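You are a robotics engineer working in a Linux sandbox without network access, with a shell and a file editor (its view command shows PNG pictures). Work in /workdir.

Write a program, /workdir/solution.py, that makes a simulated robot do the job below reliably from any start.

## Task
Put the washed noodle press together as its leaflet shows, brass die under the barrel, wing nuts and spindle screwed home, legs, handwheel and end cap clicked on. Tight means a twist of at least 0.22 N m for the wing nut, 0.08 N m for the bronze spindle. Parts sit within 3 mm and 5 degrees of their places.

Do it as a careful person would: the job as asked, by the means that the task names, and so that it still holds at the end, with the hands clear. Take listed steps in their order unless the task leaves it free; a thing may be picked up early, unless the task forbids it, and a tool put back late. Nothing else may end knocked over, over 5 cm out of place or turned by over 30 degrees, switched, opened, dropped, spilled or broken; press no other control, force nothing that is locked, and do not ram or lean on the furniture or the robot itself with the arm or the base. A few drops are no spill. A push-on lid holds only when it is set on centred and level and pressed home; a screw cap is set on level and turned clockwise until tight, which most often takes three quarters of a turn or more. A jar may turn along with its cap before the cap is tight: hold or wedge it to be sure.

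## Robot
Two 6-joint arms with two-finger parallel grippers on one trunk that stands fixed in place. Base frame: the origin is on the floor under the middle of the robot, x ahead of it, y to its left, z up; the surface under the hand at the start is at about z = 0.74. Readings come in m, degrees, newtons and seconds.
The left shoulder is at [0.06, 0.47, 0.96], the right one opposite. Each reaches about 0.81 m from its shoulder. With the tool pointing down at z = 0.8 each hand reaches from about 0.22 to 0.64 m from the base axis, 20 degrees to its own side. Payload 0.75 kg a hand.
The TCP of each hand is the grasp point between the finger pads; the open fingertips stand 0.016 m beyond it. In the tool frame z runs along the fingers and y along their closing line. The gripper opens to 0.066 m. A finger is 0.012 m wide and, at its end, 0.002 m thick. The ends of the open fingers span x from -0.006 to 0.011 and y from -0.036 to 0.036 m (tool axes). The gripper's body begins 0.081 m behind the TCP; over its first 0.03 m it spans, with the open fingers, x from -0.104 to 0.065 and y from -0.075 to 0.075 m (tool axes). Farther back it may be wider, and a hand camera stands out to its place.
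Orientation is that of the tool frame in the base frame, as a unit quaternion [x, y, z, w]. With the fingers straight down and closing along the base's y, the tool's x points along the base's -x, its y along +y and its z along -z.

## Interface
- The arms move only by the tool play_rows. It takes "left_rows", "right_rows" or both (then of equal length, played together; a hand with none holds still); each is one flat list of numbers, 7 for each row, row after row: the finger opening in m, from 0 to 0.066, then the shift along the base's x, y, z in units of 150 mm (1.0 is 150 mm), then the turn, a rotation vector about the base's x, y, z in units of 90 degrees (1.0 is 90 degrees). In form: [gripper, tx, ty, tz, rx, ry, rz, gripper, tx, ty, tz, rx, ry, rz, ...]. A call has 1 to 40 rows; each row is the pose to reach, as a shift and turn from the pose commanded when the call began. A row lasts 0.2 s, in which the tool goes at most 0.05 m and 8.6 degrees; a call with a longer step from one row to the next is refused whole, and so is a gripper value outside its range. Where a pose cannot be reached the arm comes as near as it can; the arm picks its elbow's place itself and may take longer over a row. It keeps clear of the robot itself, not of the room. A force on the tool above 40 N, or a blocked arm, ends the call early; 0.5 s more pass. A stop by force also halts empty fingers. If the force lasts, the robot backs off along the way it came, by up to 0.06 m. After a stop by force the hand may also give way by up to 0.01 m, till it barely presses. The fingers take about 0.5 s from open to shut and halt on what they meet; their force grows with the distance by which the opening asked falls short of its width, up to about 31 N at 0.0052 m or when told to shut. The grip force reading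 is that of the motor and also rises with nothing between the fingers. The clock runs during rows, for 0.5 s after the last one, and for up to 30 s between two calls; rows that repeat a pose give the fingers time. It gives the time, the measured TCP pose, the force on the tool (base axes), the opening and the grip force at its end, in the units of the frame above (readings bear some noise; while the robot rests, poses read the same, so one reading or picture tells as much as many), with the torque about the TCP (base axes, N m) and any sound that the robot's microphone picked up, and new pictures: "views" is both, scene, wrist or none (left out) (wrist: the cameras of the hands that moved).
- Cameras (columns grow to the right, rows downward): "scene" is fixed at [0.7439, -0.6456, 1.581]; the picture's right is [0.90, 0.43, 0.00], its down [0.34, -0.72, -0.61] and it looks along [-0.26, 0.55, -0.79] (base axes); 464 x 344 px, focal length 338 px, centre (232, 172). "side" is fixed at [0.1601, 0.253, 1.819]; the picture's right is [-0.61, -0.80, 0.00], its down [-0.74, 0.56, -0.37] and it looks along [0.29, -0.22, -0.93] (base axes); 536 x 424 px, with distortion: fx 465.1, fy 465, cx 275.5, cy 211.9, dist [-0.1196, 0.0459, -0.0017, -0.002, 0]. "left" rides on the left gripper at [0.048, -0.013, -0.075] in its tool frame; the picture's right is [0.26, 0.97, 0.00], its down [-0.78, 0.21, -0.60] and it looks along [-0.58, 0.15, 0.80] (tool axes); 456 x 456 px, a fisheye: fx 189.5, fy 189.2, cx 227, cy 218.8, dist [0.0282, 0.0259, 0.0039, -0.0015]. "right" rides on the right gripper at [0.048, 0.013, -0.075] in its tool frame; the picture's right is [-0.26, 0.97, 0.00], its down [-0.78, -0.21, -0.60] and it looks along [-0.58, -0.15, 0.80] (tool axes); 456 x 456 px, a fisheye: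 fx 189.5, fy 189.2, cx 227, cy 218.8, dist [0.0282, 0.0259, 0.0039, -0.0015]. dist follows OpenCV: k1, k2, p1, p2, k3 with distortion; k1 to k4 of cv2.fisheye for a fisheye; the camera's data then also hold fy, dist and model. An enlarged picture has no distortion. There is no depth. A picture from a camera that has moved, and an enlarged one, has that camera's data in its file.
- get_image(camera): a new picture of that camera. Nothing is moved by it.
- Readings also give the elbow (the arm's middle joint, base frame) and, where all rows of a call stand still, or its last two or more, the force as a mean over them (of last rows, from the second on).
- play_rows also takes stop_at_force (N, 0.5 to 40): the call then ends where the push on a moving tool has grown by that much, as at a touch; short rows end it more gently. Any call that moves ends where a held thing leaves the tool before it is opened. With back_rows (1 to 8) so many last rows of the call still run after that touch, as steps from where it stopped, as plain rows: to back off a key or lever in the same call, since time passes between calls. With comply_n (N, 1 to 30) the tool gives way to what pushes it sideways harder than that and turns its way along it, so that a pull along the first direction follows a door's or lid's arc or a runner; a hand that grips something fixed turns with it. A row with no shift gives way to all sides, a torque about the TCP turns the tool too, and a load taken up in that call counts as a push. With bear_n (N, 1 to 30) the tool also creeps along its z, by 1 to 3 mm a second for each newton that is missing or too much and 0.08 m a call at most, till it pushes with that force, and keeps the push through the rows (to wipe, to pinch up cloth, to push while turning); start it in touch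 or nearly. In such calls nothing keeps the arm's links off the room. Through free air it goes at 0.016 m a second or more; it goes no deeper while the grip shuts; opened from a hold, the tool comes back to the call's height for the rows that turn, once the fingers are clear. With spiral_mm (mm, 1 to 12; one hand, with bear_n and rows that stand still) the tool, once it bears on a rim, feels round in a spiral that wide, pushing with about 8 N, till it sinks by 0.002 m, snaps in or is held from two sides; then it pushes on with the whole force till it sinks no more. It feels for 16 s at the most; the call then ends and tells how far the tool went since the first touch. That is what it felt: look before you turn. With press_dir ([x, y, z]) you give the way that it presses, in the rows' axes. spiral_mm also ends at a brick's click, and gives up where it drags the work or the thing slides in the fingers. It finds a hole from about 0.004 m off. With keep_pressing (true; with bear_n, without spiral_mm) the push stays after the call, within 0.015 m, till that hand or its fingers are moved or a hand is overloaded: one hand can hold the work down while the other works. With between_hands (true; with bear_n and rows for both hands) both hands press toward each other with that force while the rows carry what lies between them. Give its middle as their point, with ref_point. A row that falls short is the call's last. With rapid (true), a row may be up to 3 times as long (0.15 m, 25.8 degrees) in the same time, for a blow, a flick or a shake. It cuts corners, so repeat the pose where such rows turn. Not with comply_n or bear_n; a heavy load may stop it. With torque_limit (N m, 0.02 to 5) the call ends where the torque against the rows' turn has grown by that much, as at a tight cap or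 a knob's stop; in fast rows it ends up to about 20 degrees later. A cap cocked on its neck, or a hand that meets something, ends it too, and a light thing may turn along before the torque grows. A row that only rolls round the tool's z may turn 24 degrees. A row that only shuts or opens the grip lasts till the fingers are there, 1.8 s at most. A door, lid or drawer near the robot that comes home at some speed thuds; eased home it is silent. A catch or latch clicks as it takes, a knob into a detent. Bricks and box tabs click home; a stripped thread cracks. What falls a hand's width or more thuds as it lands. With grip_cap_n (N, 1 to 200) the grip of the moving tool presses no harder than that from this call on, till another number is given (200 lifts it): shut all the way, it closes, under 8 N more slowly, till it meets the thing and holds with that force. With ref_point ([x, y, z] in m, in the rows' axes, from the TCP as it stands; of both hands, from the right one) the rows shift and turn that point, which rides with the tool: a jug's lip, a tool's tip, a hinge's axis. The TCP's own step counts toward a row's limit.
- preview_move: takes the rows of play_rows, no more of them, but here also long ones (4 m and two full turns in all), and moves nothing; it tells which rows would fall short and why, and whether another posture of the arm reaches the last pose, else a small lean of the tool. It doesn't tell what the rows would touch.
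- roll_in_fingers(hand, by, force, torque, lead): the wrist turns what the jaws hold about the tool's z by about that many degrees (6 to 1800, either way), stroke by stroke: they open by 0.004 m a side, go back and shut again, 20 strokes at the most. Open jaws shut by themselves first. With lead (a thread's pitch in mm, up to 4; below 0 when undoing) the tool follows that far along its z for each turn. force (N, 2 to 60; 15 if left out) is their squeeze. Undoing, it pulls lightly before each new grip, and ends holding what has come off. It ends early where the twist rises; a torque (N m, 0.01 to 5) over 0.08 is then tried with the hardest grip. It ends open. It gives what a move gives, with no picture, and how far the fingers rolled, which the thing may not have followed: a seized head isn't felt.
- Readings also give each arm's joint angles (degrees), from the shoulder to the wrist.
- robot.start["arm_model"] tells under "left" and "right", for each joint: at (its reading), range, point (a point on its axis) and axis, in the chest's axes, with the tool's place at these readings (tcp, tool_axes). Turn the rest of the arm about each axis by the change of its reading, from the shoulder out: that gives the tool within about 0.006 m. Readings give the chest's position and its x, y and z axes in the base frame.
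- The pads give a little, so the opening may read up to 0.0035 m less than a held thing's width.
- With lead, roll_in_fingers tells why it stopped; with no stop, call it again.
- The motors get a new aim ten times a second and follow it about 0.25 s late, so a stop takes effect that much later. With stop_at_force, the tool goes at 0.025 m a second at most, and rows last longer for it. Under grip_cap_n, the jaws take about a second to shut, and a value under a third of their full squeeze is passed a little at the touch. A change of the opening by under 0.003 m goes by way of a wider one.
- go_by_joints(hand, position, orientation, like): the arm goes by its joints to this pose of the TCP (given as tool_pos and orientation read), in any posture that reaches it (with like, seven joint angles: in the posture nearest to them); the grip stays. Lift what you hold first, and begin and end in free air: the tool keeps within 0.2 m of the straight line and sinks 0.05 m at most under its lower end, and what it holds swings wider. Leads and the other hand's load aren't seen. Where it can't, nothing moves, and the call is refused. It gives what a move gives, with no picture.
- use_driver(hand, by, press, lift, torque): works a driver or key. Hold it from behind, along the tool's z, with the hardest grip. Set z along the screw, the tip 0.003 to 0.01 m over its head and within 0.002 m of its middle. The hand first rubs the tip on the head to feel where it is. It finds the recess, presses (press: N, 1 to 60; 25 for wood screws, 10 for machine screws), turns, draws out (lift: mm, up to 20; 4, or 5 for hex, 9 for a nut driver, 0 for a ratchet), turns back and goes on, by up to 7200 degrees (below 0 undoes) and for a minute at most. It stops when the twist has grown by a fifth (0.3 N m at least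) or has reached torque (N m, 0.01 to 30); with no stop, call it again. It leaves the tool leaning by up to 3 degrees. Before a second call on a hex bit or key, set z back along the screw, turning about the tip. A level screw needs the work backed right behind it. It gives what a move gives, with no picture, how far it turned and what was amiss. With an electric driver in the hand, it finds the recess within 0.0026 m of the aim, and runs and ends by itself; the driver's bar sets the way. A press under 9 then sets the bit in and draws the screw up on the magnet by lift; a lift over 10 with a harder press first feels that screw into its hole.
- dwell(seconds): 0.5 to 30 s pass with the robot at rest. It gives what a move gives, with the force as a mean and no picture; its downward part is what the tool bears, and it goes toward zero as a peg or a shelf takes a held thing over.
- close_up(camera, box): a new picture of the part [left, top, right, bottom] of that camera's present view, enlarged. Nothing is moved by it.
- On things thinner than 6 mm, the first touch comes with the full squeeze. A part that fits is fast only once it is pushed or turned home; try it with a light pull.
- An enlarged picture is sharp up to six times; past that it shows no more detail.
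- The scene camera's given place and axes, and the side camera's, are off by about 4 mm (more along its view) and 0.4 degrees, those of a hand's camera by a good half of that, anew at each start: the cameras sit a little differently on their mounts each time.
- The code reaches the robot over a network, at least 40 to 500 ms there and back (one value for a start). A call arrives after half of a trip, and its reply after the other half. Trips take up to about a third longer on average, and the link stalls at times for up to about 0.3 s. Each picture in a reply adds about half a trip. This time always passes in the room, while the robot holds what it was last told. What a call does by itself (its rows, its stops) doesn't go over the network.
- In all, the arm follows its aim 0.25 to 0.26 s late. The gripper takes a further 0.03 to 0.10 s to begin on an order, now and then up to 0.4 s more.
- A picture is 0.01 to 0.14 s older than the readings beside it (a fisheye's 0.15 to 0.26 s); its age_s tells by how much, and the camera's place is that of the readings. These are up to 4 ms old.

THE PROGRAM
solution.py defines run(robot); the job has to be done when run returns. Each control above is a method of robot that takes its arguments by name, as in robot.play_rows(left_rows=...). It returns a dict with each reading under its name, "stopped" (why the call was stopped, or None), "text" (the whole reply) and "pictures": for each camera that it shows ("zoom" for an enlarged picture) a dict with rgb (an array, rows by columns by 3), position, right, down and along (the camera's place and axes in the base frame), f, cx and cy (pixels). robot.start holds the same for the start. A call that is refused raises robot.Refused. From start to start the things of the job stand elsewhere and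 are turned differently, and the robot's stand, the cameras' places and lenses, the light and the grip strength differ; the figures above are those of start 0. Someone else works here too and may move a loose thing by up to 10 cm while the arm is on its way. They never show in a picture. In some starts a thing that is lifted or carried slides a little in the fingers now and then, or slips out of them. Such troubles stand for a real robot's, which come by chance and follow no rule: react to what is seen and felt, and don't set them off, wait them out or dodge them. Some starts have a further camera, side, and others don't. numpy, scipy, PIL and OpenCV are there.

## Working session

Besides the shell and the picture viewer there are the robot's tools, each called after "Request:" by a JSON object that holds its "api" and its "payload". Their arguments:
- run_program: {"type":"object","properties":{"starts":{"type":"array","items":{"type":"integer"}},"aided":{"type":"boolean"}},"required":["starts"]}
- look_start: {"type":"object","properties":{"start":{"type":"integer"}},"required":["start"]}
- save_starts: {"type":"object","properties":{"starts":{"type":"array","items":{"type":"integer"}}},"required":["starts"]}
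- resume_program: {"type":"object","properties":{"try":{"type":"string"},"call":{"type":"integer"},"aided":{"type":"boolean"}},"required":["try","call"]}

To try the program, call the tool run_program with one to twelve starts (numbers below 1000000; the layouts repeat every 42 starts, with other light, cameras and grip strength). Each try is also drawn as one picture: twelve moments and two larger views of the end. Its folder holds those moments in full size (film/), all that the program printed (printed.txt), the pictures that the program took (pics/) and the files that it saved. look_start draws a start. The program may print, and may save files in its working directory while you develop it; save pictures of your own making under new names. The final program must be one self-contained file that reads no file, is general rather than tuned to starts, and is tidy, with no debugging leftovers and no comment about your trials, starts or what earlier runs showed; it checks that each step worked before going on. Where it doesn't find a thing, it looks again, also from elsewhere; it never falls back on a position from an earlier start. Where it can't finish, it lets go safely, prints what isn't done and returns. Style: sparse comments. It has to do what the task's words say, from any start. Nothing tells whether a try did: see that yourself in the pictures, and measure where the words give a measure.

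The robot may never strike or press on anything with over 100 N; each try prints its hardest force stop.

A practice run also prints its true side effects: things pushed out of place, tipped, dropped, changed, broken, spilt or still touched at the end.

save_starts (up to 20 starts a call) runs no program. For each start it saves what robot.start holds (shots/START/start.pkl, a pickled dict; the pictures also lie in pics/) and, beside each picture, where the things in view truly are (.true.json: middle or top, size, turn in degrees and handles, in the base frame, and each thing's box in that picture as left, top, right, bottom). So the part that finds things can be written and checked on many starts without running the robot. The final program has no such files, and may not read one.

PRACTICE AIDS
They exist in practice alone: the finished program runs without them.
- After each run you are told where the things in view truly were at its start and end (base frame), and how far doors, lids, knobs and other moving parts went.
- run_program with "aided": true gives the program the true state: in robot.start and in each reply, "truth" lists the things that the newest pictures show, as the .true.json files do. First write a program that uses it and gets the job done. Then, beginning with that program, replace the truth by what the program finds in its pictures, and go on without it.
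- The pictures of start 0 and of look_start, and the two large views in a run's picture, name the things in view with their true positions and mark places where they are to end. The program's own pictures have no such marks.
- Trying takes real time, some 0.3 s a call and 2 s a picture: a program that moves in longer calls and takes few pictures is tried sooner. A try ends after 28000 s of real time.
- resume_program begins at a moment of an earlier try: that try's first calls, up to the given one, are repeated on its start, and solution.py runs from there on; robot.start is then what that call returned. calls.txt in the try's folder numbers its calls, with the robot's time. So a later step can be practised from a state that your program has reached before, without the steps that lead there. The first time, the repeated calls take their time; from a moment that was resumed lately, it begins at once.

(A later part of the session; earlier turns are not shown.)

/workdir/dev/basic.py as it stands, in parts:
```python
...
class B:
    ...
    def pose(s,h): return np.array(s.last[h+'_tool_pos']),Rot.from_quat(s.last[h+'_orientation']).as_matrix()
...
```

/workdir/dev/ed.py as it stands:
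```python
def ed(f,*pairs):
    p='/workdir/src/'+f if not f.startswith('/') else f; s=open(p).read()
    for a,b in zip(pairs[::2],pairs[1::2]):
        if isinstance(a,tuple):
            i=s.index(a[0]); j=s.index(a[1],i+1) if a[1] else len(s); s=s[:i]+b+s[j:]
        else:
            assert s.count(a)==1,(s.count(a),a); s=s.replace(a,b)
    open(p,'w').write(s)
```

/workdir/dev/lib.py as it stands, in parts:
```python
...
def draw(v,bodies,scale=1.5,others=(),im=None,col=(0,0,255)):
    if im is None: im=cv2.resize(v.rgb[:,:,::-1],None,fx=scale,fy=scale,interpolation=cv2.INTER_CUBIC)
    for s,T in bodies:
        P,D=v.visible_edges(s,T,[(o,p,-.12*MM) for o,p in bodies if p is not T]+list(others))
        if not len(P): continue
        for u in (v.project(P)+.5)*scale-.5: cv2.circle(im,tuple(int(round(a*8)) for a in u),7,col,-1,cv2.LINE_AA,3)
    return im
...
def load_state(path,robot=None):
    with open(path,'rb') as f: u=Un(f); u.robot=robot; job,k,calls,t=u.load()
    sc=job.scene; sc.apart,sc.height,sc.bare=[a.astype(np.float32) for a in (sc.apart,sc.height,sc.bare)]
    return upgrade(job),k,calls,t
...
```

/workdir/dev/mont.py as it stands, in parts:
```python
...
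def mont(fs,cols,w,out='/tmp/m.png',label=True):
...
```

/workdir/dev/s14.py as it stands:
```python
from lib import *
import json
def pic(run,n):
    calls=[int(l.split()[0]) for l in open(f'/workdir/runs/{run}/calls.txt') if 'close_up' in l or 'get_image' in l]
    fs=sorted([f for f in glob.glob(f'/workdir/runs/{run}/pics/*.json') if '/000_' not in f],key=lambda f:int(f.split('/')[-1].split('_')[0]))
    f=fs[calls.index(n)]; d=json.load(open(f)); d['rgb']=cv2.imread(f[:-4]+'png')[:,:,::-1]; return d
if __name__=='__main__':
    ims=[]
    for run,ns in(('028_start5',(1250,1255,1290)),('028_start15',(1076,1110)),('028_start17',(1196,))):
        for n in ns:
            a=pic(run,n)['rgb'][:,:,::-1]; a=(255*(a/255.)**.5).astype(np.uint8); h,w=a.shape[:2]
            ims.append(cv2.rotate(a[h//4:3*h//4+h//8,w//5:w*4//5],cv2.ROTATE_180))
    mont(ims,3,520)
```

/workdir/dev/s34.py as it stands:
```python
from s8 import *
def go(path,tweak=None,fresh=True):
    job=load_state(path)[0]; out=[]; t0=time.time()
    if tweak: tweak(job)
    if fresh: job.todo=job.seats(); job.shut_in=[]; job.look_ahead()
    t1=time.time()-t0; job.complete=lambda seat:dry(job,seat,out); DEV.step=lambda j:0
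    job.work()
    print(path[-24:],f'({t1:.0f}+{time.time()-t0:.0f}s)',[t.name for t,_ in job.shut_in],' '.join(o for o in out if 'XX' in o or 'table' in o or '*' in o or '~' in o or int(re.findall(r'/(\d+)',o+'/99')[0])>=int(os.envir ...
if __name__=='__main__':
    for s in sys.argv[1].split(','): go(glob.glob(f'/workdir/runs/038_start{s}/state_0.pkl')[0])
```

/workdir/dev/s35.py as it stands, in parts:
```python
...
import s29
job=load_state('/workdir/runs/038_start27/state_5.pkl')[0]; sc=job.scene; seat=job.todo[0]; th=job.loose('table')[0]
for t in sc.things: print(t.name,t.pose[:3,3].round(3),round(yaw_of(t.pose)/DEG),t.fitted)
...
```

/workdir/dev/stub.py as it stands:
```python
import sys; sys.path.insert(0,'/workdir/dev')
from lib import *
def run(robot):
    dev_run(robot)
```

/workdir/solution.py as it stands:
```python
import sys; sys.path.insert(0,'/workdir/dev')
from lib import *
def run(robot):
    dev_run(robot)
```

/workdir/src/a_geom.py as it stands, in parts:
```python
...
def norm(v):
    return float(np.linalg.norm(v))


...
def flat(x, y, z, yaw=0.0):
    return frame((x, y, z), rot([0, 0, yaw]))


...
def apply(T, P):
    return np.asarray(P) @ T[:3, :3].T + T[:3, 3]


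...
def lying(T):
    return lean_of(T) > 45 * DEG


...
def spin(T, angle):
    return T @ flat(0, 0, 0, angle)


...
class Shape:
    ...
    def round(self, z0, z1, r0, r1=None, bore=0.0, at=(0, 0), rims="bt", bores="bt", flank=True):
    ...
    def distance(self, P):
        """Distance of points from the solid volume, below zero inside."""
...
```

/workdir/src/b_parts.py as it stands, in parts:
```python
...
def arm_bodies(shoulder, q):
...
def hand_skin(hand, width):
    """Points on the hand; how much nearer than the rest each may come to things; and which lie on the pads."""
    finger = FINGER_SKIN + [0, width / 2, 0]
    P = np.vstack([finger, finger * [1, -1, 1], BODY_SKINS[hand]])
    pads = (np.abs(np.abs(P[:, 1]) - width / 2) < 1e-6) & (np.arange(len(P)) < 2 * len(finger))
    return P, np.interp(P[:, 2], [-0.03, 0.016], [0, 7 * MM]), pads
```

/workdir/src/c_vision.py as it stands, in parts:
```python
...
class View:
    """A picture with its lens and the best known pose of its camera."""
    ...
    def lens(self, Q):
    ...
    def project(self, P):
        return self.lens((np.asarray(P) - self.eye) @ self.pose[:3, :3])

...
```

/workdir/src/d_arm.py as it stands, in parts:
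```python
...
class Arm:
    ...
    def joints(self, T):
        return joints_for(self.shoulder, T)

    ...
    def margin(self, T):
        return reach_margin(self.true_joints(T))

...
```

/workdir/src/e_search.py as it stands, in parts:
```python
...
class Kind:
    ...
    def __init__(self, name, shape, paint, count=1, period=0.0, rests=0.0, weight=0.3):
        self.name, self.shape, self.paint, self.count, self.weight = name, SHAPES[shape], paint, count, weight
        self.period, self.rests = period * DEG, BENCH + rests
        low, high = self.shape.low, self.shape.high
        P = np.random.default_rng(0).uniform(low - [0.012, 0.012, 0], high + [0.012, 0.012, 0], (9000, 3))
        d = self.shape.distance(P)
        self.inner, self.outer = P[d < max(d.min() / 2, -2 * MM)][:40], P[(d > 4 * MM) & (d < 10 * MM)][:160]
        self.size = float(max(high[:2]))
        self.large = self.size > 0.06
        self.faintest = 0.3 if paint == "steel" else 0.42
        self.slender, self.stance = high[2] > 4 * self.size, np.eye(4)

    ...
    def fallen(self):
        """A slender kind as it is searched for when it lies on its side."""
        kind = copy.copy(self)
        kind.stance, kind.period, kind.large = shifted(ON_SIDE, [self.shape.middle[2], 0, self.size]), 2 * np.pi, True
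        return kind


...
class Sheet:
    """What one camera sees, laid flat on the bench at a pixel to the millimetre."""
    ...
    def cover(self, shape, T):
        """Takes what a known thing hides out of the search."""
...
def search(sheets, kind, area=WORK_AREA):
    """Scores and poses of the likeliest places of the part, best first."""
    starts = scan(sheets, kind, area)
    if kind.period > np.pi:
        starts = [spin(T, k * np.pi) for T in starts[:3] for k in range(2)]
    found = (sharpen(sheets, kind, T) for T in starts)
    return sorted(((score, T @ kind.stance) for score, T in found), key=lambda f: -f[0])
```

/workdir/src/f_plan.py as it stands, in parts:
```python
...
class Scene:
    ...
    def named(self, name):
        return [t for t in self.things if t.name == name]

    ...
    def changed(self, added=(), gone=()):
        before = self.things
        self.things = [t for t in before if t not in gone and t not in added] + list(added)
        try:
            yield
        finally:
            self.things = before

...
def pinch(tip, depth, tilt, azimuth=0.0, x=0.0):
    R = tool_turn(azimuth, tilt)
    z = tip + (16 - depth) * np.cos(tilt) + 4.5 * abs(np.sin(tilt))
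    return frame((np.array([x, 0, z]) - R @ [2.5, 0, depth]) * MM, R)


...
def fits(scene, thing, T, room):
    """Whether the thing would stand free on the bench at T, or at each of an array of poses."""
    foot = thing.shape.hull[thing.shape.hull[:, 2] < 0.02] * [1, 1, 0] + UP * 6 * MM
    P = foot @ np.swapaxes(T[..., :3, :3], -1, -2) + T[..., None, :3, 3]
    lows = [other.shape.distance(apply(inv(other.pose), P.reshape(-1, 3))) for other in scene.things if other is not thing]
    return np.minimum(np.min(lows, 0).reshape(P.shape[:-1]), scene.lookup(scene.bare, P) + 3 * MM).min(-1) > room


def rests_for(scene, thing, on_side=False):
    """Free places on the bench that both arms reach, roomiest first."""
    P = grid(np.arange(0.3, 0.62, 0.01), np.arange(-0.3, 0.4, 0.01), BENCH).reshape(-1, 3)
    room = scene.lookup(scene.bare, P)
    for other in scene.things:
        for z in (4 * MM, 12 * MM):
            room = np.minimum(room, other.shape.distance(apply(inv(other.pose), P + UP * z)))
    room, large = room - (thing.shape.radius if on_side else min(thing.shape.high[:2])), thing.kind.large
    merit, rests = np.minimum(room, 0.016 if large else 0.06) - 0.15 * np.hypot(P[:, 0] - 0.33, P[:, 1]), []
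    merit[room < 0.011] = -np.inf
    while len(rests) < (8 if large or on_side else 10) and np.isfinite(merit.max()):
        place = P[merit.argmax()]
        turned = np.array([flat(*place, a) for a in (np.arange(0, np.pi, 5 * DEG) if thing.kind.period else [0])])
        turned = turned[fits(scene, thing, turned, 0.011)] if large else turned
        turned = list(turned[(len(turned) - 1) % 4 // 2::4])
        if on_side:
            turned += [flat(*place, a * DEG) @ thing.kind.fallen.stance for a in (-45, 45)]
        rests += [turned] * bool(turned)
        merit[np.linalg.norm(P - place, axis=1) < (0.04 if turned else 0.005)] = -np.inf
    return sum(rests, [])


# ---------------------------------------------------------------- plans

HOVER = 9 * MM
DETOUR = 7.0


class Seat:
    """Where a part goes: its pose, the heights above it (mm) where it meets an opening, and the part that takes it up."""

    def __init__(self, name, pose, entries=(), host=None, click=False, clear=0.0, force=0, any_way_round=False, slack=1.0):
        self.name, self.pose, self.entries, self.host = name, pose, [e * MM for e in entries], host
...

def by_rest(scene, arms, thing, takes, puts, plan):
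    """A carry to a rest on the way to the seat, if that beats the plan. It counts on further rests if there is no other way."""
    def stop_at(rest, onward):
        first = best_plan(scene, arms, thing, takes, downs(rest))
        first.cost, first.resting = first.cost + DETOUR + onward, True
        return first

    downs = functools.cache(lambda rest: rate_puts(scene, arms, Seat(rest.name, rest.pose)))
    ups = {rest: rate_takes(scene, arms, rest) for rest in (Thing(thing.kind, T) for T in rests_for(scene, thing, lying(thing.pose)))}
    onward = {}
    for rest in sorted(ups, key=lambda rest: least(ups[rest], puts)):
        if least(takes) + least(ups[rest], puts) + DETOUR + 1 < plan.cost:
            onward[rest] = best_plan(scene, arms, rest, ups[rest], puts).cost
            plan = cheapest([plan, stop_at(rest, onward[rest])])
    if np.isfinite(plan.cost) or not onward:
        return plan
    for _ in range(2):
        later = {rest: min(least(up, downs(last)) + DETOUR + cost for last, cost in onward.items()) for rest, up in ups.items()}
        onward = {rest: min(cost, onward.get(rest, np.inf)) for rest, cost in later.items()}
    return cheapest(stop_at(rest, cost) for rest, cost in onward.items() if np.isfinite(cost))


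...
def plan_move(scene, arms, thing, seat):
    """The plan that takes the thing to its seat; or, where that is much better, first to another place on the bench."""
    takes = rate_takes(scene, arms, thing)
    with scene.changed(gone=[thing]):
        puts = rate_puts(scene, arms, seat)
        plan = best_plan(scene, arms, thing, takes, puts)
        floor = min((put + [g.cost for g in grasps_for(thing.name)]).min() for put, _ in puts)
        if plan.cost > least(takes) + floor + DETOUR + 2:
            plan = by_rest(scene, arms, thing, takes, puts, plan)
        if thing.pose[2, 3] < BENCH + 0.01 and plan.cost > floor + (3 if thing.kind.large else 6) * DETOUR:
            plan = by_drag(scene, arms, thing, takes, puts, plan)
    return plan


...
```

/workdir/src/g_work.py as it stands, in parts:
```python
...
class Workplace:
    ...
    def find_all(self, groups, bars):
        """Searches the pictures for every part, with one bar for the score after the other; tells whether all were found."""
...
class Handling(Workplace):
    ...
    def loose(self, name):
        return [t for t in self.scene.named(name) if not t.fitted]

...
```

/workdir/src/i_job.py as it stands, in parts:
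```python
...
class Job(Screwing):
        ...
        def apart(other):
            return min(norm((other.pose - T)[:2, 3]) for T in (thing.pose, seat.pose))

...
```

View /tmp/top.png

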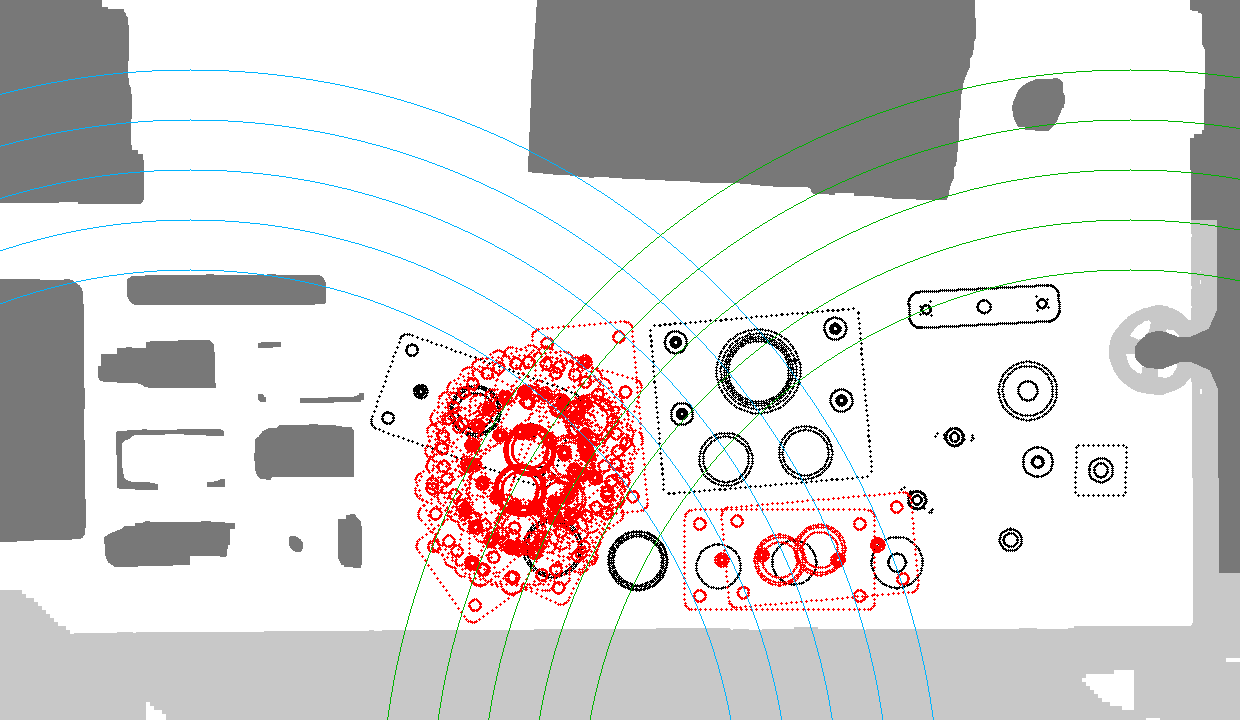

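```bash
cd /workdir/dev && cat ../src/b_parts.py | sed -n 1,190p; cat > s36.py <<'E'
from s8 import *
job=load_state('/workdir/runs/038_start27/state_5.pkl')[0]; sc=job.scene; seat=job.todo[0]; th=job.loose('table')[0]
L,R=job.arms
tip,depth,width,force=PINCHES['table']
def tab(title,f):
    print(title); print('    ',' '.join(f'{a:4d}' for a in range(0,181,10)))
    for t in range(-10,86,5): print(f'{t:3d} ',' '.join(f(pinch(tip,depth,t*DEG,a*DEG)) for a in range(0,181,10)))
th.pose=flat(.4,.1,BENCH)
sc.apart[:]=1
with sc.changed([th],list(sc.things)):
    def own(g):
        P,allowed,pads=hand_skin('left',.062); P=apply(g,P); far=np.hypot(*P[:,:2].T)>.043
        return min(th.shape.distance(P[far]).min(),.03)
    tab('own',lambda g:f'{own(g)/MM:4.0f}')
    for nm,T in(('seat',seat.pose),('front',flat(.32,-.12,BENCH,90*DEG))):
        tab(nm,lambda g:f'{max(L.margin(T@g),L.margin(spin(T,np.pi)@g))/MM:4.0f}' if own(g)>0 else '    ')
E
timeout 560 python3 s36.py
```

```text
PEGS = [(80 * a, 36 * b) for a in (-1, 1) for b in (-1, 1)]
AXIS_Y, POST_X, RING_X, RING_Y = 30, 58, 40, -55


def make_shapes():
    base = Shape().slab(0, 16, 105, 85, rims="").slab(0.6, 15.9, 104.4, 84.4, 2, rims="b")
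    for s in (-1, 1):
        base.line((-102, s * 84.4, 15.7), (102, s * 84.4, 15.7)).line((s * 104.4, -82, 15.7), (s * 104.4, 82, 15.7))
        base.round(16, 21, 26.45, bore=22.8, at=(s * RING_X, RING_Y))
    base.solids = base.solids[2:] + [(np.zeros(2), 0.001, 0.0156, np.array([0.1043, 0.0843]), True, np.zeros((0, 3)))]
    base.round(16, 20.1, 37.75, bore=34.5, at=(0, AXIS_Y))
    for x, y in PEGS:
        base.round(16, 30.4, 4.95, at=(x, y + AXIS_Y)).round(30.4, 32, 4.95, 3.6, at=(x, y + AXIS_Y), rims="t")

    table = Shape().slab(0, 8, 95, 50, 8, [(x, y, 5.55) for x, y in PEGS] + [(0, 0, 17.9)]).round(8, 18, 25.15, bore=22.85)
    nut = Shape().round(0.65, 10.4, 9, bore=4.35, bores="").round(10.4, 11, 9, 8.35, 4.35, rims="t", bores="t", flank=False)
    nut.round(0, 0.65, 8.35, rims="", flank=False).paddle(7.05, 19, 2.4, 19.25, 2.25, 1.5).paddle(-19, -7.05, 2.4, 19.25, 2.25, 1.5)
    for s in (-1, 1):
        at = (s * POST_X, 0)
        table.round(8, 108, 6.45, at=at).round(108, 132.8, 3.95, at=at).round(132.8, 134, 3.95, 2.8, at=at, rims="t")

    return {
        "base": base,
        "leg": Shape().round(0.3, 60.1, 10.97).round(60.1, 69.5, 4.95).round(69.5, 71.5, 4.95, 2.95, rims="t").arc(16.9, 10.97),
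        "dish": Shape().round(0, 9, 32.5, 35.6, 30.5, rims="b", bores="").round(9, 18, 35.6, 38.8, 33.5, rims="", bores="")
        .round(18, 27.6, 38.8, 42, 36.6, rims="t", bores="").round(0, 3, 31, rims="", flank=False).arc(3.2, 30.3),
        "table": table,
        "seal": Shape().round(0.55, 4.45, 29.4, bore=26.05),
        "stand": Shape().round(0, 10, 28.7, rims="b").round(10, 12.8, 24.3, rims="t", flank=False),
        "die": Shape().round(1, 16.95, 22).round(0, 18, 19, rims="", flank=False),
        "barrel": Shape().round(0.8, 69.2, 29.15, bore=26.4),
        "piston": Shape().round(1.2, 14.8, 25.45).round(14.8, 74.2, 8.95).round(74.2, 76, 7.5, rims="", flank=False),
        "lid": Shape().round(7, 16.1, 29.05, bore=9.6).round(0.8, 7, 25, bore=9.6, rims="b", bores="b"),
        "yoke": Shape().slab(0, 14, 75, 18, 11, [(-POST_X, 0, 4.4), (POST_X, 0, 4.4), (0, 0, 6.45)], spacing=2),
        "nut": nut,
        "spindle": Shape().round(0, 34, 5.85).round(34, 48, 14.8).round(48, 75.5, 4.95).round(75.5, 77, 3.8, rims="", flank=False),
        "wheel": Shape().round(0, 10.2, 41.45, bore=32.7).round(0, 17.2, 13.7, bore=5.3),
        "cap": Shape().round(0.8, 15.8, 10.92).round(15.8, 19.7, 10.92, 6.85, rims="t"),
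        "holder": Shape().slab(0, 5, 25, 25).round(5, 25, 12, bore=7),
    }


SHAPES = make_shapes()


# ---------------------------------------------------------------- arm kinematics

UPPER_ARM, FOREARM, WRIST = 0.3059, 0.3, 0.1998
TOOL_AXES = np.array([[0, 0, 1.0], [0, 1, 0], [-1, 0, 0]])
DOWN = np.diag([-1.0, 1, -1])


def about(axis, angle):
    """Turns about one axis, for any array of angles."""
    angle = np.asarray(angle, float)
    R = np.zeros(angle.shape + (3, 3))
    i, j = (axis + 1) % 3, (axis + 2) % 3
    R[..., axis, axis] = 1
    R[..., i, i] = R[..., j, j] = np.cos(angle)
    R[..., j, i] = np.sin(angle)
    R[..., i, j] = -np.sin(angle)
    return R


def tool_turn(azimuth, tilt, roll=0.0):
    """The tool pointing down, then leaning so that the fingers point out along azimuth."""
    return about(2, azimuth) @ about(1, -np.asarray(tilt)) @ DOWN @ about(2, roll)


def joints_for(shoulder, T):
    """Waist, shoulder, elbow, forearm roll, wrist bend and wrist roll for any array of tool poses."""
    w = T[..., :3, 3] - WRIST * T[..., :3, 2] - shoulder
    d = np.linalg.norm(w, axis=-1)
    waist = np.arctan2(w[..., 1], w[..., 0])
    lift = np.arccos(np.clip((UPPER_ARM ** 2 + d * d - FOREARM ** 2) / (2 * UPPER_ARM * d), -1, 1))
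    elbow = np.arccos(np.clip((d * d - UPPER_ARM ** 2 - FOREARM ** 2) / (2 * UPPER_ARM * FOREARM), -1, 1))
    pitch = -np.arcsin(w[..., 2] / d) - lift
    M = np.swapaxes(about(2, waist) @ about(1, pitch + elbow), -1, -2) @ T[..., :3, :3] @ TOOL_AXES.T
    bend = np.arccos(np.clip(M[..., 0, 0], -1, 1))
    return np.stack([waist, pitch, elbow, np.arctan2(M[..., 1, 0], -M[..., 2, 0]), bend,
                     np.arctan2(M[..., 0, 1], M[..., 0, 2])], -1)


def forward(shoulder, q):
    """The tool pose, and each joint's point and axis, for any array of joint angles."""
    R, p, points, axes = np.eye(3), np.zeros(q.shape[:-1] + (3,)) + shoulder, [], []
    for j, (axis, length) in enumerate(zip((2, 1, 1, 0, 1, 0), (0, UPPER_ARM, FOREARM, 0, 0, WRIST))):
        R = R @ about(axis, q[..., j])
        points.append(p)
        axes.append(R[..., axis])
        p = p + length * R[..., 0]
    T = np.zeros(q.shape[:-1] + (4, 4))
    T[..., :3, :3], T[..., :3, 3], T[..., 3, 3] = R @ TOOL_AXES, p, 1
    return T, np.array(points), np.array(axes)


def reach_margin(q):
    """How far joint angles lie inside the arm's limits, in metres at the wrist (a degree counts as 3 mm)."""
    stretch = np.sqrt(UPPER_ARM ** 2 + FOREARM ** 2 + 2 * UPPER_ARM * FOREARM * np.cos(np.maximum(q[..., 2], 0)))
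    q = q / DEG
    turns = np.min([-9.8 - q[..., 1], (q[..., 4] - 8) / 2, 124 - q[..., 4], 110 - np.abs(q[..., 3]),
                    172 - np.abs(q[..., 5]), 160 - q[..., 2]], 0)
    return np.minimum(0.603 - stretch, turns * 3 * MM)


# ---------------------------------------------------------------- the gripper's shape

FINGER = [(16, -2, 7, 2.5), (0, -7.7, 10.4, 10), (-16, -13.5, 14, 17), (-35, -20, 18, 24), (-58, -26, 24, 26)]
PAD = np.array([(x, 0, z) for x in (-3, 2.5, 8) for z in (-4, 3, 9, 15)]) * MM
FINGER_OUTLINE = [((-1.9, 0, 16.4), (-25.7, 6.6, -50)), ((6.9, 3.9, 17.2), (18, 24.6, -35)), ((0, 0, 16.4), (5.5, 0, 16.3))]
BODY = [((-14, 26), (-75, 75), (-100, -81)), ((-22, 26), (-72, 72), (-120, -100)), ((-34, 22), (-28, 28), (-145, -95)),
        ((-104, -56), (-22, 22), (-140, -84)), ((-60, -30), (-11, 11), (-138, -110)), ((-30, 30), (-32, 32), (-225, -145))]
CAMERA_BOX = {"left": ((34, 66), (-30, 4), (-104, -76)), "right": ((34, 66), (-4, 30), (-104, -76))}


def boxes(rows):
    shape = Shape()
    for (x0, x1), (y0, y1), (z0, z1) in rows:
        shape.slab(z0, z1, (x1 - x0) / 2, (y1 - y0) / 2, at=((x0 + x1) / 2, (y0 + y1) / 2), rims="")
    return shape


def finger_at(z):
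    table = np.array(FINGER[::-1], float)
    return [np.interp(z, table[:, 0], table[:, k]) for k in (1, 2, 3)]


def finger_shape(side):
    cuts = [16, 11, 6, 0, -7, -15, -25, -36, -48, -62, -81]
    rows = []
    for z1, z0 in zip(cuts, cuts[1:]):
        x0, x1, thick = finger_at(max((z0 + z1) / 2, -58))
        rows.append(((x0, x1), sorted((0, side * thick)), (z0, z1)))
    return boxes(rows)


FINGER_SHAPES = {side: finger_shape(side) for side in (-1, 1)}
BODY_SHAPE = boxes(BODY)


def hand_bodies(T, width, grow):
    fingers = [(shape, T @ frame((0, side * width / 2, 0)), grow) for side, shape in FINGER_SHAPES.items()]
    return fingers + [(BODY_SHAPE, T, grow)]


LIMB = Shape().round(-40, 340, 52, rims="", flank=False)


def arm_bodies(shoulder, q):
    T, points, _ = forward(shoulder, q)
    bodies = hand_bodies(T, 0.066, 0.02)
    for a, b in ((points[1], points[2]), (points[2], points[3]), (points[1], points[1] - UP * 0.3 + 1e-3)):
        turn = unit(np.cross(UP, b - a)) * np.arccos(unit(b - a)[2])
        bodies.append((LIMB, frame(a, rot(turn)), 0.01))
    return bodies


def skin(rows, spacing):
    """Points on the faces of boxes given in mm."""
    points = []
    for box in rows:
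        axes = [np.linspace(lo, hi, int((hi - lo) / spacing) + 2) for lo, hi in box]
        block = np.stack(np.meshgrid(*axes, indexing="ij"), -1)
        inner = np.zeros(block.shape[:3], bool)
        inner[1:-1, 1:-1, 1:-1] = True
        points.append(block[~inner])
    return np.vstack(points) * MM


def finger_skin():
    points = []
    for z in np.r_[16, 12, 7, np.arange(0, -81, -8)]:
        x0, x1, thick = finger_at(z)
        points += [(x, y, z) for x in np.linspace(x0, x1, int((x1 - x0) / 9) + 2) for y in np.linspace(0, thick, int(thick / 12) + 2)]
    return np.array(points) * MM


FINGER_SKIN = finger_skin()
BODY_SKINS = {hand: skin(BODY + [CAMERA_BOX[hand]], 13) for hand in HANDS}


def hand_skin(hand, width):
    """Points on the hand; how much nearer than the rest each may come to things; and which lie on the pads."""
    finger = FINGER_SKIN + [0, width / 2, 0]
    P = np.vstack([finger, finger * [1, -1, 1], BODY_SKINS[hand]])
    pads = (np.abs(np.abs(P[:, 1]) - width / 2) < 1e-6) & (np.arange(len(P)) < 2 * len(finger))
    return P, np.interp(P[:, 2], [-0.03, 0.016], [0, 7 * MM]), pads
own
        0   10   20   30   40   50   60   70   80   90  100  110  120  130  140  150  160  170  180
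-10     1    0   -1    0   -4   -3   -4   -5   -6   -5   -6   -5   -4   -3   -4   -1   -1    0    1
 -5    -1   -0    5   -0    2   -2   -4   -6   -6   -5   -6   -6   -4   -2    1   -1   -3   -1   -1
  0    -3   -2    1    5    8    3   -4   -5   -5   -4   -5   -5   -4    3    1   -4   -4   -2   -3
  5    -2    0    1    3    7    1   -5   -5   -6   -4   -6   -5   -5    1    2   -5   -1   -2   -2
 10    -2   -0   -1    3   -3   -3   -5   -5   -6   -5   -6   -5   -5   -3   -3   -3   -4   -4   -2
 15    -2   -2   -2   -3   -5   -3   -4   -5   -6   -5   -6   -5   -4   -3   -5   -4   -5   -3   -2
 20    -5   -4   -1   -4   -6   -3   -4   -5   -5   -5   -5   -5   -4   -3   -6   -4   -2   -4   -5
 25    -5   -3   -0   -4   -4   -3   -4   -5   -6   -4   -6   -5   -4   -3   -4   -4   -0   -3   -5
 30    -6   -4   -1   -4   -4   -3   -6   -5   -5   -2   -5   -5   -6   -3   -4   -4   -1   -4   -6
 35    -4   -3   -2   -4   -4   -4   -5   -5   -5    1   -5   -5   -5   -4   -4   -4   -2   -3   -4
 40    -4   -2   -2   -4   -5   -4   -4   -5   -3    4   -3   -5   -4   -4   -5   -4   -2   -2   -4
 45    -5   -3   -1   -4   -4   -3   -5   -6   -1    6   -1   -6   -5   -3   -4   -4   -1   -3   -5
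 50    -5   -3   -0   -4   -5   -4   -6   -5    1    7    1   -5   -6   -4   -5   -4   -0   -3   -5
 55    -0    1   -1   -4   -4   -4   -4   -4    3    9    3   -4   -4   -4   -4   -4   -1    1   -0
 60    -0    1   -1   -4   -4   -4   -5   -3    4    9    4   -3   -5   -4   -4   -4   -1    1   -0
 65    -1   -2   -3   -4   -4   -4   -5   -2    5    7    5   -2   -5   -4   -4   -4   -2   -2   -1
 70    -2   -2   -2   -4   -5   -4   -5    0    5    5    5    0   -5   -4   -5   -4   -2   -2   -2
 75    -1   -1   -1   -4   -5   -4   -5    0    3    3    3    0   -5   -4   -5   -4   -1   -1   -1
 80    -2   -2   -2   -4   -4   -4   -5   -2   -1   -0   -1   -2   -5   -4   -4   -4   -2   -2   -2
 85    -4   -4   -4   -4   -4   -4   -4   -4   -4   -4   -4   -4   -4   -4   -4   -4   -4   -4   -4
seat
        0   10   20   30   40   50   60   70   80   90  100  110  120  130  140  150  160  170  180
-10   -10  -10       -10                                                                   -10  -10
 -5             -10       -10                                               -10                    
  0             -10  -10  -10  -10                                     -10  -10                    
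  5        -10  -10  -10  -10  -10                                     -10  -10                    
 10                  -10                                                                           
 15                                                                                                
 20                                                                                                
 25                                                                                                
 30                                                                                                
 35                                                -18                                             
 40                                                -20                                             
 45                                                -23                                             
 50                                           -27  -27  -27                                        
 55         22                                -30  -30  -31                                -30     
 60         25                                -34  -34  -34                                -35     
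 65                                           -38  -37  -37                                        
 70                                       -1  -44  -40  -41  -41                                   
 75                                       -4  -50  -44  -44  -45                                   
 80                                                                                                
 85                                                                                                
front
        0   10   20   30   40   50   60   70   80   90  100  110  120  130  140  150  160  170  180
-10   -29  -29       -29                                                                   -29  -29
 -5             -28       -28                                               -28                    
  0             -28  -28  -28  -28                                     -28  -28                    
  5        -28  -28  -28  -28  -28                                     -28  -28                    
 10                  -29                                                                           
 15                                                                                                
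 20                                                                                                
 25                                                                                                
 30                                                                                                
 35                                                -37                                             
 40                                                -39                                             
 45                                                -42                                             
 50                                             2  -41  -46                                        
 55        -29                                 -1  -45  -49                                 34     
 60        -60                                 -5  -52  -53                                 31     
 65                                           -10  -55  -56                                        
 70                                        5  -17  -59  -60  -61                                   
 75                                       -2  -24  -63  -64  -66                                   
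 80                                                                                                
 85                                                                                                
```

```bash
cd /workdir && cat > /tmp/e1.py <<'E'
from ed import ed
ed('f_plan.py','''    return sum(rests, [])
''','''    return sum(rests, [])


def perches_for(scene, thing):
    """Poses of the table on top of the seal's stand, for when the bench has no place to change hands."""
    for stand in [t for t in scene.things if t.shape is SHAPES["stand"] and thing.name == "table"]:
        pile = [t for t in scene.things if norm((t.pose - stand.pose)[:2, 3]) < 0.01]
        top = max(t.pose[2, 3] + t.shape.high[2] for t in pile)
        turned = np.array([flat(*stand.pose[:2, 3], top, a) for a in np.arange(0, np.pi, 10 * DEG)])
        with scene.changed(gone=pile):
            return list(turned[fits(scene, thing, turned, 0.009)])
    return []
''','def by_rest(scene, arms, thing, takes, puts, plan):','def by_rest(scene, arms, thing, takes, puts, plan, rests):',
'for T in rests_for(scene, thing, lying(thing.pose)))}','for T in rests)}',
'''            plan = by_rest(scene, arms, thing, takes, puts, plan)
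''','''            plan = by_rest(scene, arms, thing, takes, puts, plan, rests_for(scene, thing, lying(thing.pose)))
        if np.isinf(plan.cost):
            plan = by_rest(scene, arms, thing, takes, puts, plan, perches_for(scene, thing))
''')
E
PYTHONPATH=dev python3 /tmp/e1.py; cd dev; cat > /tmp/t.py <<'E'
from s34 import *
go('/workdir/runs/038_start27/state_5.pkl',fresh=False)
E
(PYTHONPATH=. timeout 570 python3 /tmp/t.py > /tmp/o1 2>&1 &); cat > /tmp/t2.py <<'E'
from s34 import *
def die(job):
    t=job.loose('brass die')[0]; t.pose=flat(.639,.004,BENCH)
job,k,_,_=load_state(sorted(glob.glob('/workdir/runs/038_start25/state_*.pkl'))[-1]); print(k,[ (t.name,t.pose[:2,3]) for t in job.scene.things if 'die' in t.name or t.name=='base'])
go(sorted(glob.glob('/workdir/runs/038_start25/state_*.pkl'))[-1],die,fresh=False)
E
PYTHONPATH=. timeout 500 python3 /tmp/t2.py; grep -n -i "TROUBLE\|PLAN\|STEP\|searched" ../runs/038_start25/log.txt | head -40; sleep 120; cat /tmp/o1
```

```text
32:38 70s === STEP 0 leg
33:38 70s PLAN brass die right 7.75 seat tilt 40.00 [0.630 -0.066] [0.510 -0.170]
35:41 88s TROUBLE Setback('it is not where it was') sight<reach_for<take<advance
37:47 94s searched brass die 0.91 [0.639 0.004] 0.00
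38:47 94s TROUBLE Stuck('no hand can take it to its place') advance<complete
39:48 98s TROUBLE Stuck('no hand can take it to its place') advance<complete
40:49 99s TROUBLE Stuck('no hand can take it to its place') advance<complete
41:50 101s TROUBLE Stuck('no hand can take it to its place') advance<complete
42:51 102s TROUBLE Stuck('no hand can take it to its place') advance<complete
43:52 104s TROUBLE Stuck('no hand can take it to its place') advance<complete
44:53 106s TROUBLE Stuck('no hand can take it to its place') advance<complete
45:54 107s TROUBLE Stuck('no hand can take it to its place') advance<complete
46:55 109s TROUBLE Stuck('no hand can take it to its place') advance<complete
47:56 111s TROUBLE Stuck('no hand can take it to its place') advance<complete
48:57 112s TROUBLE Stuck('no hand can take it to its place') advance<complete
49:58 114s TROUBLE Stuck('no hand can take it to its place') advance<complete
50:59 116s TROUBLE Stuck('no hand can take it to its place') advance<complete
51:60 117s TROUBLE Stuck('no hand can take it to its place') advance<complete
52:61 119s TROUBLE Stuck('no hand can take it to its place') advance<complete
Traceback (most recent call last):
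  File "/tmp/t.py", line 1, in <module>
    from s34 import *
  File "/workdir/dev/s34.py", line 1, in <module>
    from s8 import *
  File "/workdir/dev/s8.py", line 1, in <module>
    from lib import *
  File "/workdir/dev/lib.py", line 29, in <module>
    for _f in sorted(glob.glob('/workdir/src/[a-z]_*.py')): exec(compile(open(_f).read(),_f,'exec'))
                                                            ~~~~^^^^^^^^^^^^^^^^^^^^^^^^^^^^^^^^^^^^
  File "/workdir/src/a_geom.py", line 14, in <module>
    import cv2
ModuleNotFoundError: No module named 'cv2'Traceback (most recent call last):
  File "/tmp/t2.py", line 1, in <module>
    from s34 import *
  File "/workdir/dev/s34.py", line 1, in <module>
    from s8 import *
  File "/workdir/dev/s8.py", line 1, in <module>
    from lib import *
  File "/workdir/dev/lib.py", line 29, in <module>
    for _f in sorted(glob.glob('/workdir/src/[a-z]_*.py')): exec(compile(open(_f).read(),_f,'exec'))
                                                            ~~~~^^^^^^^^^^^^^^^^^^^^^^^^^^^^^^^^^^^^
  File "/workdir/src/a_geom.py", line 14, in <module>
    import cv2
ModuleNotFoundError: No module named 'cv2'
```

```bash
cd /workdir/dev; cp /tmp/t.py u1.py; cp /tmp/t2.py u2.py; timeout 570 python3 u1.py > /tmp/o1 2>&1 & timeout 500 python3 /workdir/dev/u2.py; wait; cat /tmp/o1
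```

```text
0 [('base', array([ 0.49, -0.01])), ('brass die', array([ 0.63, -0.07])), ('black die', array([ 0.35, -0.06])), ('white die', array([ 0.36, -0.13]))]
/038_start25/state_0.pkl (0+56s) [] brass*:r55/41~r45/11 table:l45/16[-0.7,1.8]
/038_start27/state_5.pkl (0+329s) [] barre*:l40/5 brass*:l15/3 table:l20/54~[0.4,-2.1]l0/41>[-0.7,-0.3]r45/28[-0.2,-0.6] handwheel none white die none
```

```bash
cd /workdir/dev; sed -n 1,45p ../runs/038_start31/log.txt | cut -c1-130; sed -n 1,30p ../runs/038_start31/calls.txt | cut -c1-100; cat s7.py; ls fake | head -80 | tr '\n' ' '; ls ../shots
```

```text
22 13s base 0.85 0.65 1088
22 13s base 0.95 0.77 814
22 13s found table 0.94 [0.561 0.333] 86.68
22 13s found yoke 0.99 [0.617 -0.115] 96.00
22 13s found handwheel 0.78 [0.505 -0.183] 0.00
22 13s found dish 0.86 [0.348 0.394] 0.00
22 13s found seal 0.80 [0.311 0.129] 0.00
22 13s found lid 0.92 [0.362 -0.063] 0.00
22 13s found barrel 0.92 [0.351 0.286] 0.00
22 13s found piston 0.96 [0.465 -0.070] 0.00
22 13s found brass die 0.89 [0.326 0.044] 0.00
22 13s found black die 1.02 [0.346 -0.142] 0.00
22 13s found white die 0.92 [0.544 -0.083] 0.00
22 13s found holder 0.81 [0.401 -0.240] 0.00
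22 13s found leg 1.02 [0.477 0.306] 0.00
22 13s found leg 0.98 [0.414 0.307] 0.00
22 13s found leg 0.97 [0.676 0.356] 0.00
22 13s found leg 0.88 [0.387 0.209] 0.00
22 13s found end cap 0.87 [0.599 -0.253] 0.00
22 13s found wing nut 0.88 [0.556 -0.280] 98.00
22 13s found wing nut 0.76 [0.290 -0.307] 16.00
22 13s missing ['spindle']
25 41s locate 0.68 500 [2.0 1.2 -0.3 3.0 -0.2 -2.2]
28 47s locate 0.65 500 [1.5 0.3 -1.4 0.5 -0.3 0.2]
31 52s locate 0.72 500 [1.1 0.4 0.1 -0.0 0.2 -0.0]
35 66s locate 0.74 500 [0.4 1.9 1.3 -1.6 -3.5 2.4]
38 72s locate 0.71 500 [-2.3 0.0 -1.3 -0.0 -0.4 0.2]
41 79s locate 0.72 500 [0.8 -0.1 1.4 -0.3 0.1 0.0]
47 89s locate 0.69 1394 [2.0 -0.7 0.7 -0.0 0.0 -0.1]
52 97s locate 0.68 1500 [2.6 -1.7 1.4 -0.2 0.4 0.0]
57 104s locate 0.70 1500 [-1.1 0.3 -0.7 0.2 0.0 -0.0]
63 119s locate 0.72 1500 [-0.2 0.5 -0.5 -0.1 -0.1 0.0]
68 126s locate 0.69 1007 [1.6 -0.7 0.7 -0.0 0.2 0.2]
73 135s locate 0.67 794 [-0.9 0.7 0.9 -0.1 0.1 -0.0]
73 135s found table 0.93 [0.561 0.333] 86.81
73 135s found yoke 0.97 [0.617 -0.115] 96.00
73 135s found handwheel 0.81 [0.505 -0.182] 0.00
73 135s found dish 0.83 [0.348 0.394] 0.00
73 135s found seal 0.78 [0.312 0.129] 0.00
73 135s found lid 0.91 [0.362 -0.063] 0.00
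73 135s found barrel 0.90 [0.351 0.287] 0.00
73 135s found piston 0.96 [0.465 -0.070] 0.00
73 135s found brass die 0.85 [0.326 0.045] 0.00
73 135s found black die 0.99 [0.346 -0.142] 0.00
73 135s found white die 0.92 [0.544 -0.082] 0.00
1 0.9 s go_by_joints
2 1.9 s go_by_joints
3 8.4 s play_rows
4 13.2 s play_rows
5 13.6 s close_up
6 14.0 s close_up
7 14.5 s close_up
8 15.0 s close_up
9 15.5 s close_up
10 16.0 s close_up
11 16.4 s close_up
12 16.9 s close_up
13 17.4 s close_up
14 17.9 s close_up
15 18.3 s close_up
16 18.8 s close_up
17 19.4 s close_up
18 19.9 s close_up
19 20.4 s close_up
20 20.9 s close_up
21 21.4 s close_up
22 21.9 s close_up
23 39.6 s play_rows
24 41.0 s dwell
25 41.3 s get_image
26 45.1 s play_rows
27 46.6 s dwell
28 46.9 s get_image
29 51.0 s play_rows
30 52.4 s dwell
from s3 import truth_bodies
from lib import *
class FR:
    Refused=KeyError
def fake(s):
    D=pickle.load(open(f'/workdir/runs/012_start{s}/survey.pkl','rb')); r=FR(); r.start=D['start']; job=Job(r)
    groups={c:[View(p) for p in ps[1:]] for c,ps in D['fixed'].items()}
    q={a.hand:a.joints(frame([.2,sg*.66,1.06],tool_turn(sg*.93,0))) for a,sg in zip(job.arms,(1,-1))}
    for vs in groups.values():
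        for v in vs: v.blockers=[b for a in job.arms for b in arm_bodies(a.shoulder,q[a.hand])]
    assert job.find_base(groups); miss=job.find_all(list(groups.values()),.64)
    print(s,'missing',miss,{h:round(np.arctan2(*(T[:2,3]-SH[h][:2])[::-1])/DEG) for h,T in job.parks.items()},end=' ')
    for w in D['wrist']:
        job.link.last.update(w['last']); arm=job.arms[w['h']=='right']; tool=arm.true_of(arm.read); v=View(w['pics'][0]); v.pose=tool@arm.mount; v.blockers=hand_bodies(tool,arm.width,.0015)
        T=job.locate(arm,[v],tool,job.scene.things); print('X' if T is None else f'{norm(gap(tool,T)[:3])/MM:.0f}/{norm(gap(tool,T)[3:])/DEG:.1f}',end=' ')
    print(); job.link.robot=r; save_state(job,f'f{s}')
if __name__=='__main__':
    os.makedirs('/workdir/dev/fake',exist_ok=True); os.chdir('/workdir/dev/fake')
    for s in sys.argv[1].split(','): fake(int(s))
log.txt state_f0.pkl state_f1.pkl state_f10.pkl state_f11.pkl state_f12.pkl state_f13.pkl state_f14.pkl state_f15.pkl state_f16.pkl state_f17.pkl state_f18.pkl state_f19.pkl state_f2.pkl state_f3.pkl state_f4.pkl state_f5.pkl state_f6.pkl state_f7.pkl state_f8.pkl state_f9.pkl 0
1
10
11
12
13
14
15
16
17
18
19
2
3
4
5
6
7
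8
9
```

```bash
cd /workdir/dev; cat > s37.py <<'E'
from s14 import *
os.chdir('/tmp')
def groups_of(run,job):
    calls=[int(l.split()[0]) for l in open(f'/workdir/runs/{run}/calls.txt') if 'close_up' in l]
    calls=[c for k,c in enumerate(calls) if c==calls[0]+k]; G={}
    for c in calls:
        v=View(pic(run,c)); nm=min(job.fixed,key=lambda n:norm(job.fixed[n].given[:3,3]-v.given[:3,3])); lens=job.fixed[nm]
        v.pose=lens.pose@inv(lens.given)@v.given; v.blockers=[b for a in job.arms for b in arm_bodies(a.shoulder,a.joints(job.parks[a.hand]))]
        G.setdefault(nm,[]).append(v)
    return G
if __name__=='__main__':
  for run in sys.argv[1].split(','):
    job=load_state(f'/workdir/runs/{run}/state_0.pkl')[0]; G=groups_of(run,job); old=list(job.scene.things); t0=time.time()
    ok=job.find_all(list(G.values()),[SURE])
    print(run,ok,len(G),f'{time.time()-t0:.0f}s','missing',[k.name for k in KINDS.values() if len(job.scene.named(k.name))<k.count],'new',[(t.name,t.pose[:3,3].round(3).tolist(),lying(t.pose)) for t in job.scene.things if not any(o.name==t.name and norm(o.pose[:3,3]-t.pose[:3,3])<.005 for o in old)])
    sheets=[Sheet(v) for v in G.values()]
    for s in sheets:
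        for t in job.scene.things:
            if not lying(t.pose): s.cover(*t.body)
    for k in('spindle','leg'): print('    ',k,[(round(s,2),T[:2,3].round(3).tolist(),round(np.arctan2(T[1,2],T[0,2])/DEG)) for s,T in search(sheets,KINDS[k].fallen,job.area)[:3]],flush=True)
    for t in job.scene.things:
        if lying(t.pose):
            ims=[]
            for vs in G.values():
                v=min(vs,key=lambda v:norm(v.project(apply(t.pose,t.shape.middle)[None])[0]-v.size/2)); u=v.project(apply(t.pose,t.shape.middle)[None])[0]*3; im=draw(v,[t.body],3)
                ims.append(im[max(int(u[1])-200,0):int(u[1])+200,max(int(u[0])-200,0):int(u[0])+200])
            mont(ims,2,500)
E
timeout 550 python3 s37.py 038_start31,038_start27,038_start24,038_start25 > /tmp/o1 2>&1 & timeout 550 python3 /workdir/dev/s37.py 038_start26,038_start28,038_start29,038_start30; wait; cat /tmp/o1
```

```text
038_start26 True 2 9s missing [] new []
     spindle [(0.46, [0.62, 0.494], 82), (0.45, [0.62, 0.507], 81), (0.44, [0.634, 0.576], -101)]
     leg [(0.57, [0.729, 0.191], 58), (0.56, [0.765, 0.254], -114), (0.55, [0.73, 0.2], -27)]
038_start28 True 2 9s missing [] new []
     spindle [(0.55, [0.575, 0.476], -90), (0.52, [0.58, 0.397], 96), (0.37, [0.428, 0.403], 98)]
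     leg [(0.69, [0.65, -0.156], -9), (0.62, [0.464, 0.434], -28), (0.6, [0.533, 0.398], 155)]
038_start29 True 2 9s missing [] new []
     spindle [(0.53, [0.566, 0.508], -69), (0.49, [0.594, 0.434], 108), (0.47, [0.445, 0.431], 112)]
     leg [(0.59, [0.347, 0.496], -44), (0.59, [0.266, 0.462], -52), (0.58, [0.488, 0.499], -131)]
038_start30 True 2 9s missing [] new []
     spindle [(0.49, [0.394, 0.576], -102), (0.45, [0.351, 0.515], -3), (0.43, [0.426, 0.512], 178)]
     leg [(0.61, [0.303, 0.528], 18), (0.6, [0.292, 0.58], -63), (0.6, [0.363, 0.559], -150)]
038_start31 True 2 11s missing [] new [('spindle', [0.338, -0.281, 0.755], True)]
     spindle [(0.79, [0.338, -0.281], -177), (0.66, [0.256, -0.285], 3), (0.53, [0.581, 0.591], -86)]
     leg [(0.64, [0.496, 0.55], -65), (0.6, [0.465, 0.554], -78), (0.58, [0.476, 0.488], 101)]
038_start27 False 2 9s missing ['brass die'] new [('handwheel', [0.528, -0.493, 0.74], False), ('piston', [0.768, -0.376, 0.74], False), ('white die', [0.318, -0.236, 0.74], False)]
     spindle [(0.53, [0.595, 0.31], 95), (0.51, [0.585, 0.379], -86), (0.43, [0.447, 0.323], 99)]
     leg [(0.64, [0.473, 0.305], 15), (0.63, [0.543, 0.319], -164), (0.63, [0.475, 0.3], 100)]
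038_start24 False 2 8s missing ['brass die'] new []
     spindle [(0.37, [0.443, 0.551], 178), (0.36, [0.48, 0.55], 178), (0.36, [0.398, 0.553], -2)]
     leg [(0.62, [0.65, -0.06], -1), (0.6, [0.641, -0.04], -2), (0.58, [0.466, 0.411], 78)]
038_start25 True 2 9s missing [] new []
     spindle [(0.42, [0.574, 0.466], -81), (0.41, [0.585, 0.4], 97), (0.4, [0.586, 0.388], 98)]
     leg [(0.59, [0.769, 0.023], -136), (0.57, [0.722, -0.017], 42), (0.56, [0.815, 0.063], -159)]
```

View /tmp/m.png

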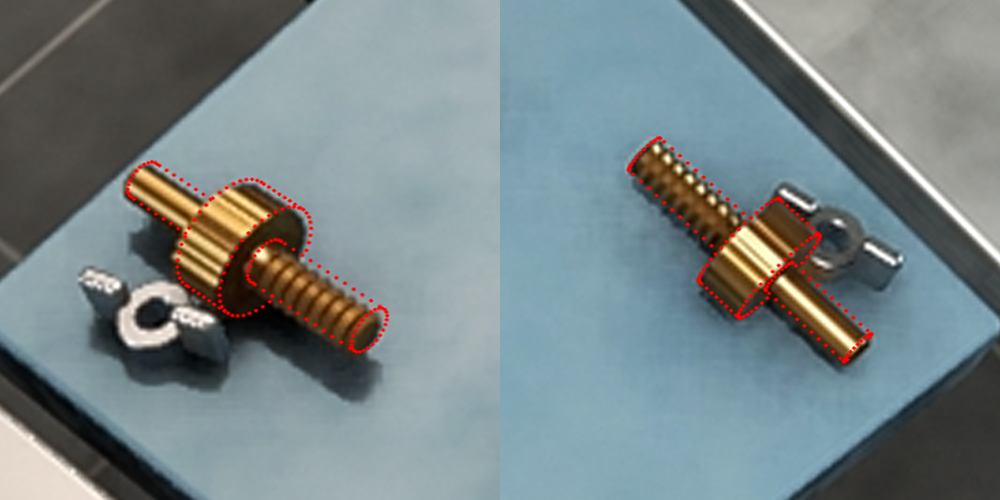

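```bash
cd /workdir && cat > /tmp/e1.py <<'E'
from ed import ed
ed('e_search.py','self.slender, self.stance = high[2] > 4 * self.size, np.eye(4)','self.slender, self.stance, self.handicap = high[2] > 4 * self.size, np.eye(4), 0.0',
'''2 * np.pi, True
        return kind''','''2 * np.pi, True
        kind.handicap = 0.12 if self.paint == "mirror" else 0.0
        return kind''','((score, T @ kind.stance) for','((score - kind.handicap, T @ kind.stance) for')
E
PYTHONPATH=dev:$PYTHONPATH python3 /tmp/e1.py; cd dev; cat > u1.py <<'E'
from s37 import groups_of
from s34 import *
def refind(run):
    def f(job):
        job.find_all(list(groups_of(run,job).values()),[SURE,PASSABLE]); print([(t.name,t.pose[:2,3].round(3).tolist()) for t in job.scene.things if 'die' in t.name])
    return f
r=sys.argv[1]; go(f'/workdir/runs/{r}/state_0.pkl',refind(r))
E
C=12 timeout 570 python3 u1.py 038_start27 > /tmp/o1 2>&1 & C=12 timeout 500 python3 /workdir/dev/u1.py 038_start31; wait; cat /tmp/o1
```

```text
[('brass die', [0.326, 0.044]), ('black die', [0.346, -0.142]), ('white die', [0.544, -0.082])]
/038_start31/state_0.pkl (18+159s) [] table:l5/14[-0.5,1.4] seal:l45/13 yoke:r35/36>l35/8 wing :r45/12@116 wing :r25/33>l15/6@150 spind:r80/38@131 handw:r10/15>l30/4 end c:r15/23>l30/8
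[('black die', [0.316, -0.134]), ('white die', [0.318, -0.236])]
/038_start27/state_0.pkl (18+108s) [] leg:l10/12>r15/2 table:l20/54~[0.4,-2.1]XXXX(50,58) brass die none
```

```bash
cd /workdir && cp dev/stub.py solution.py && rm -rf bak/src_g && cp -r src bak/src_g && df -h /workdir | tail -1
```

```text
/dev/vda        252G   16G   66G  20% /
```

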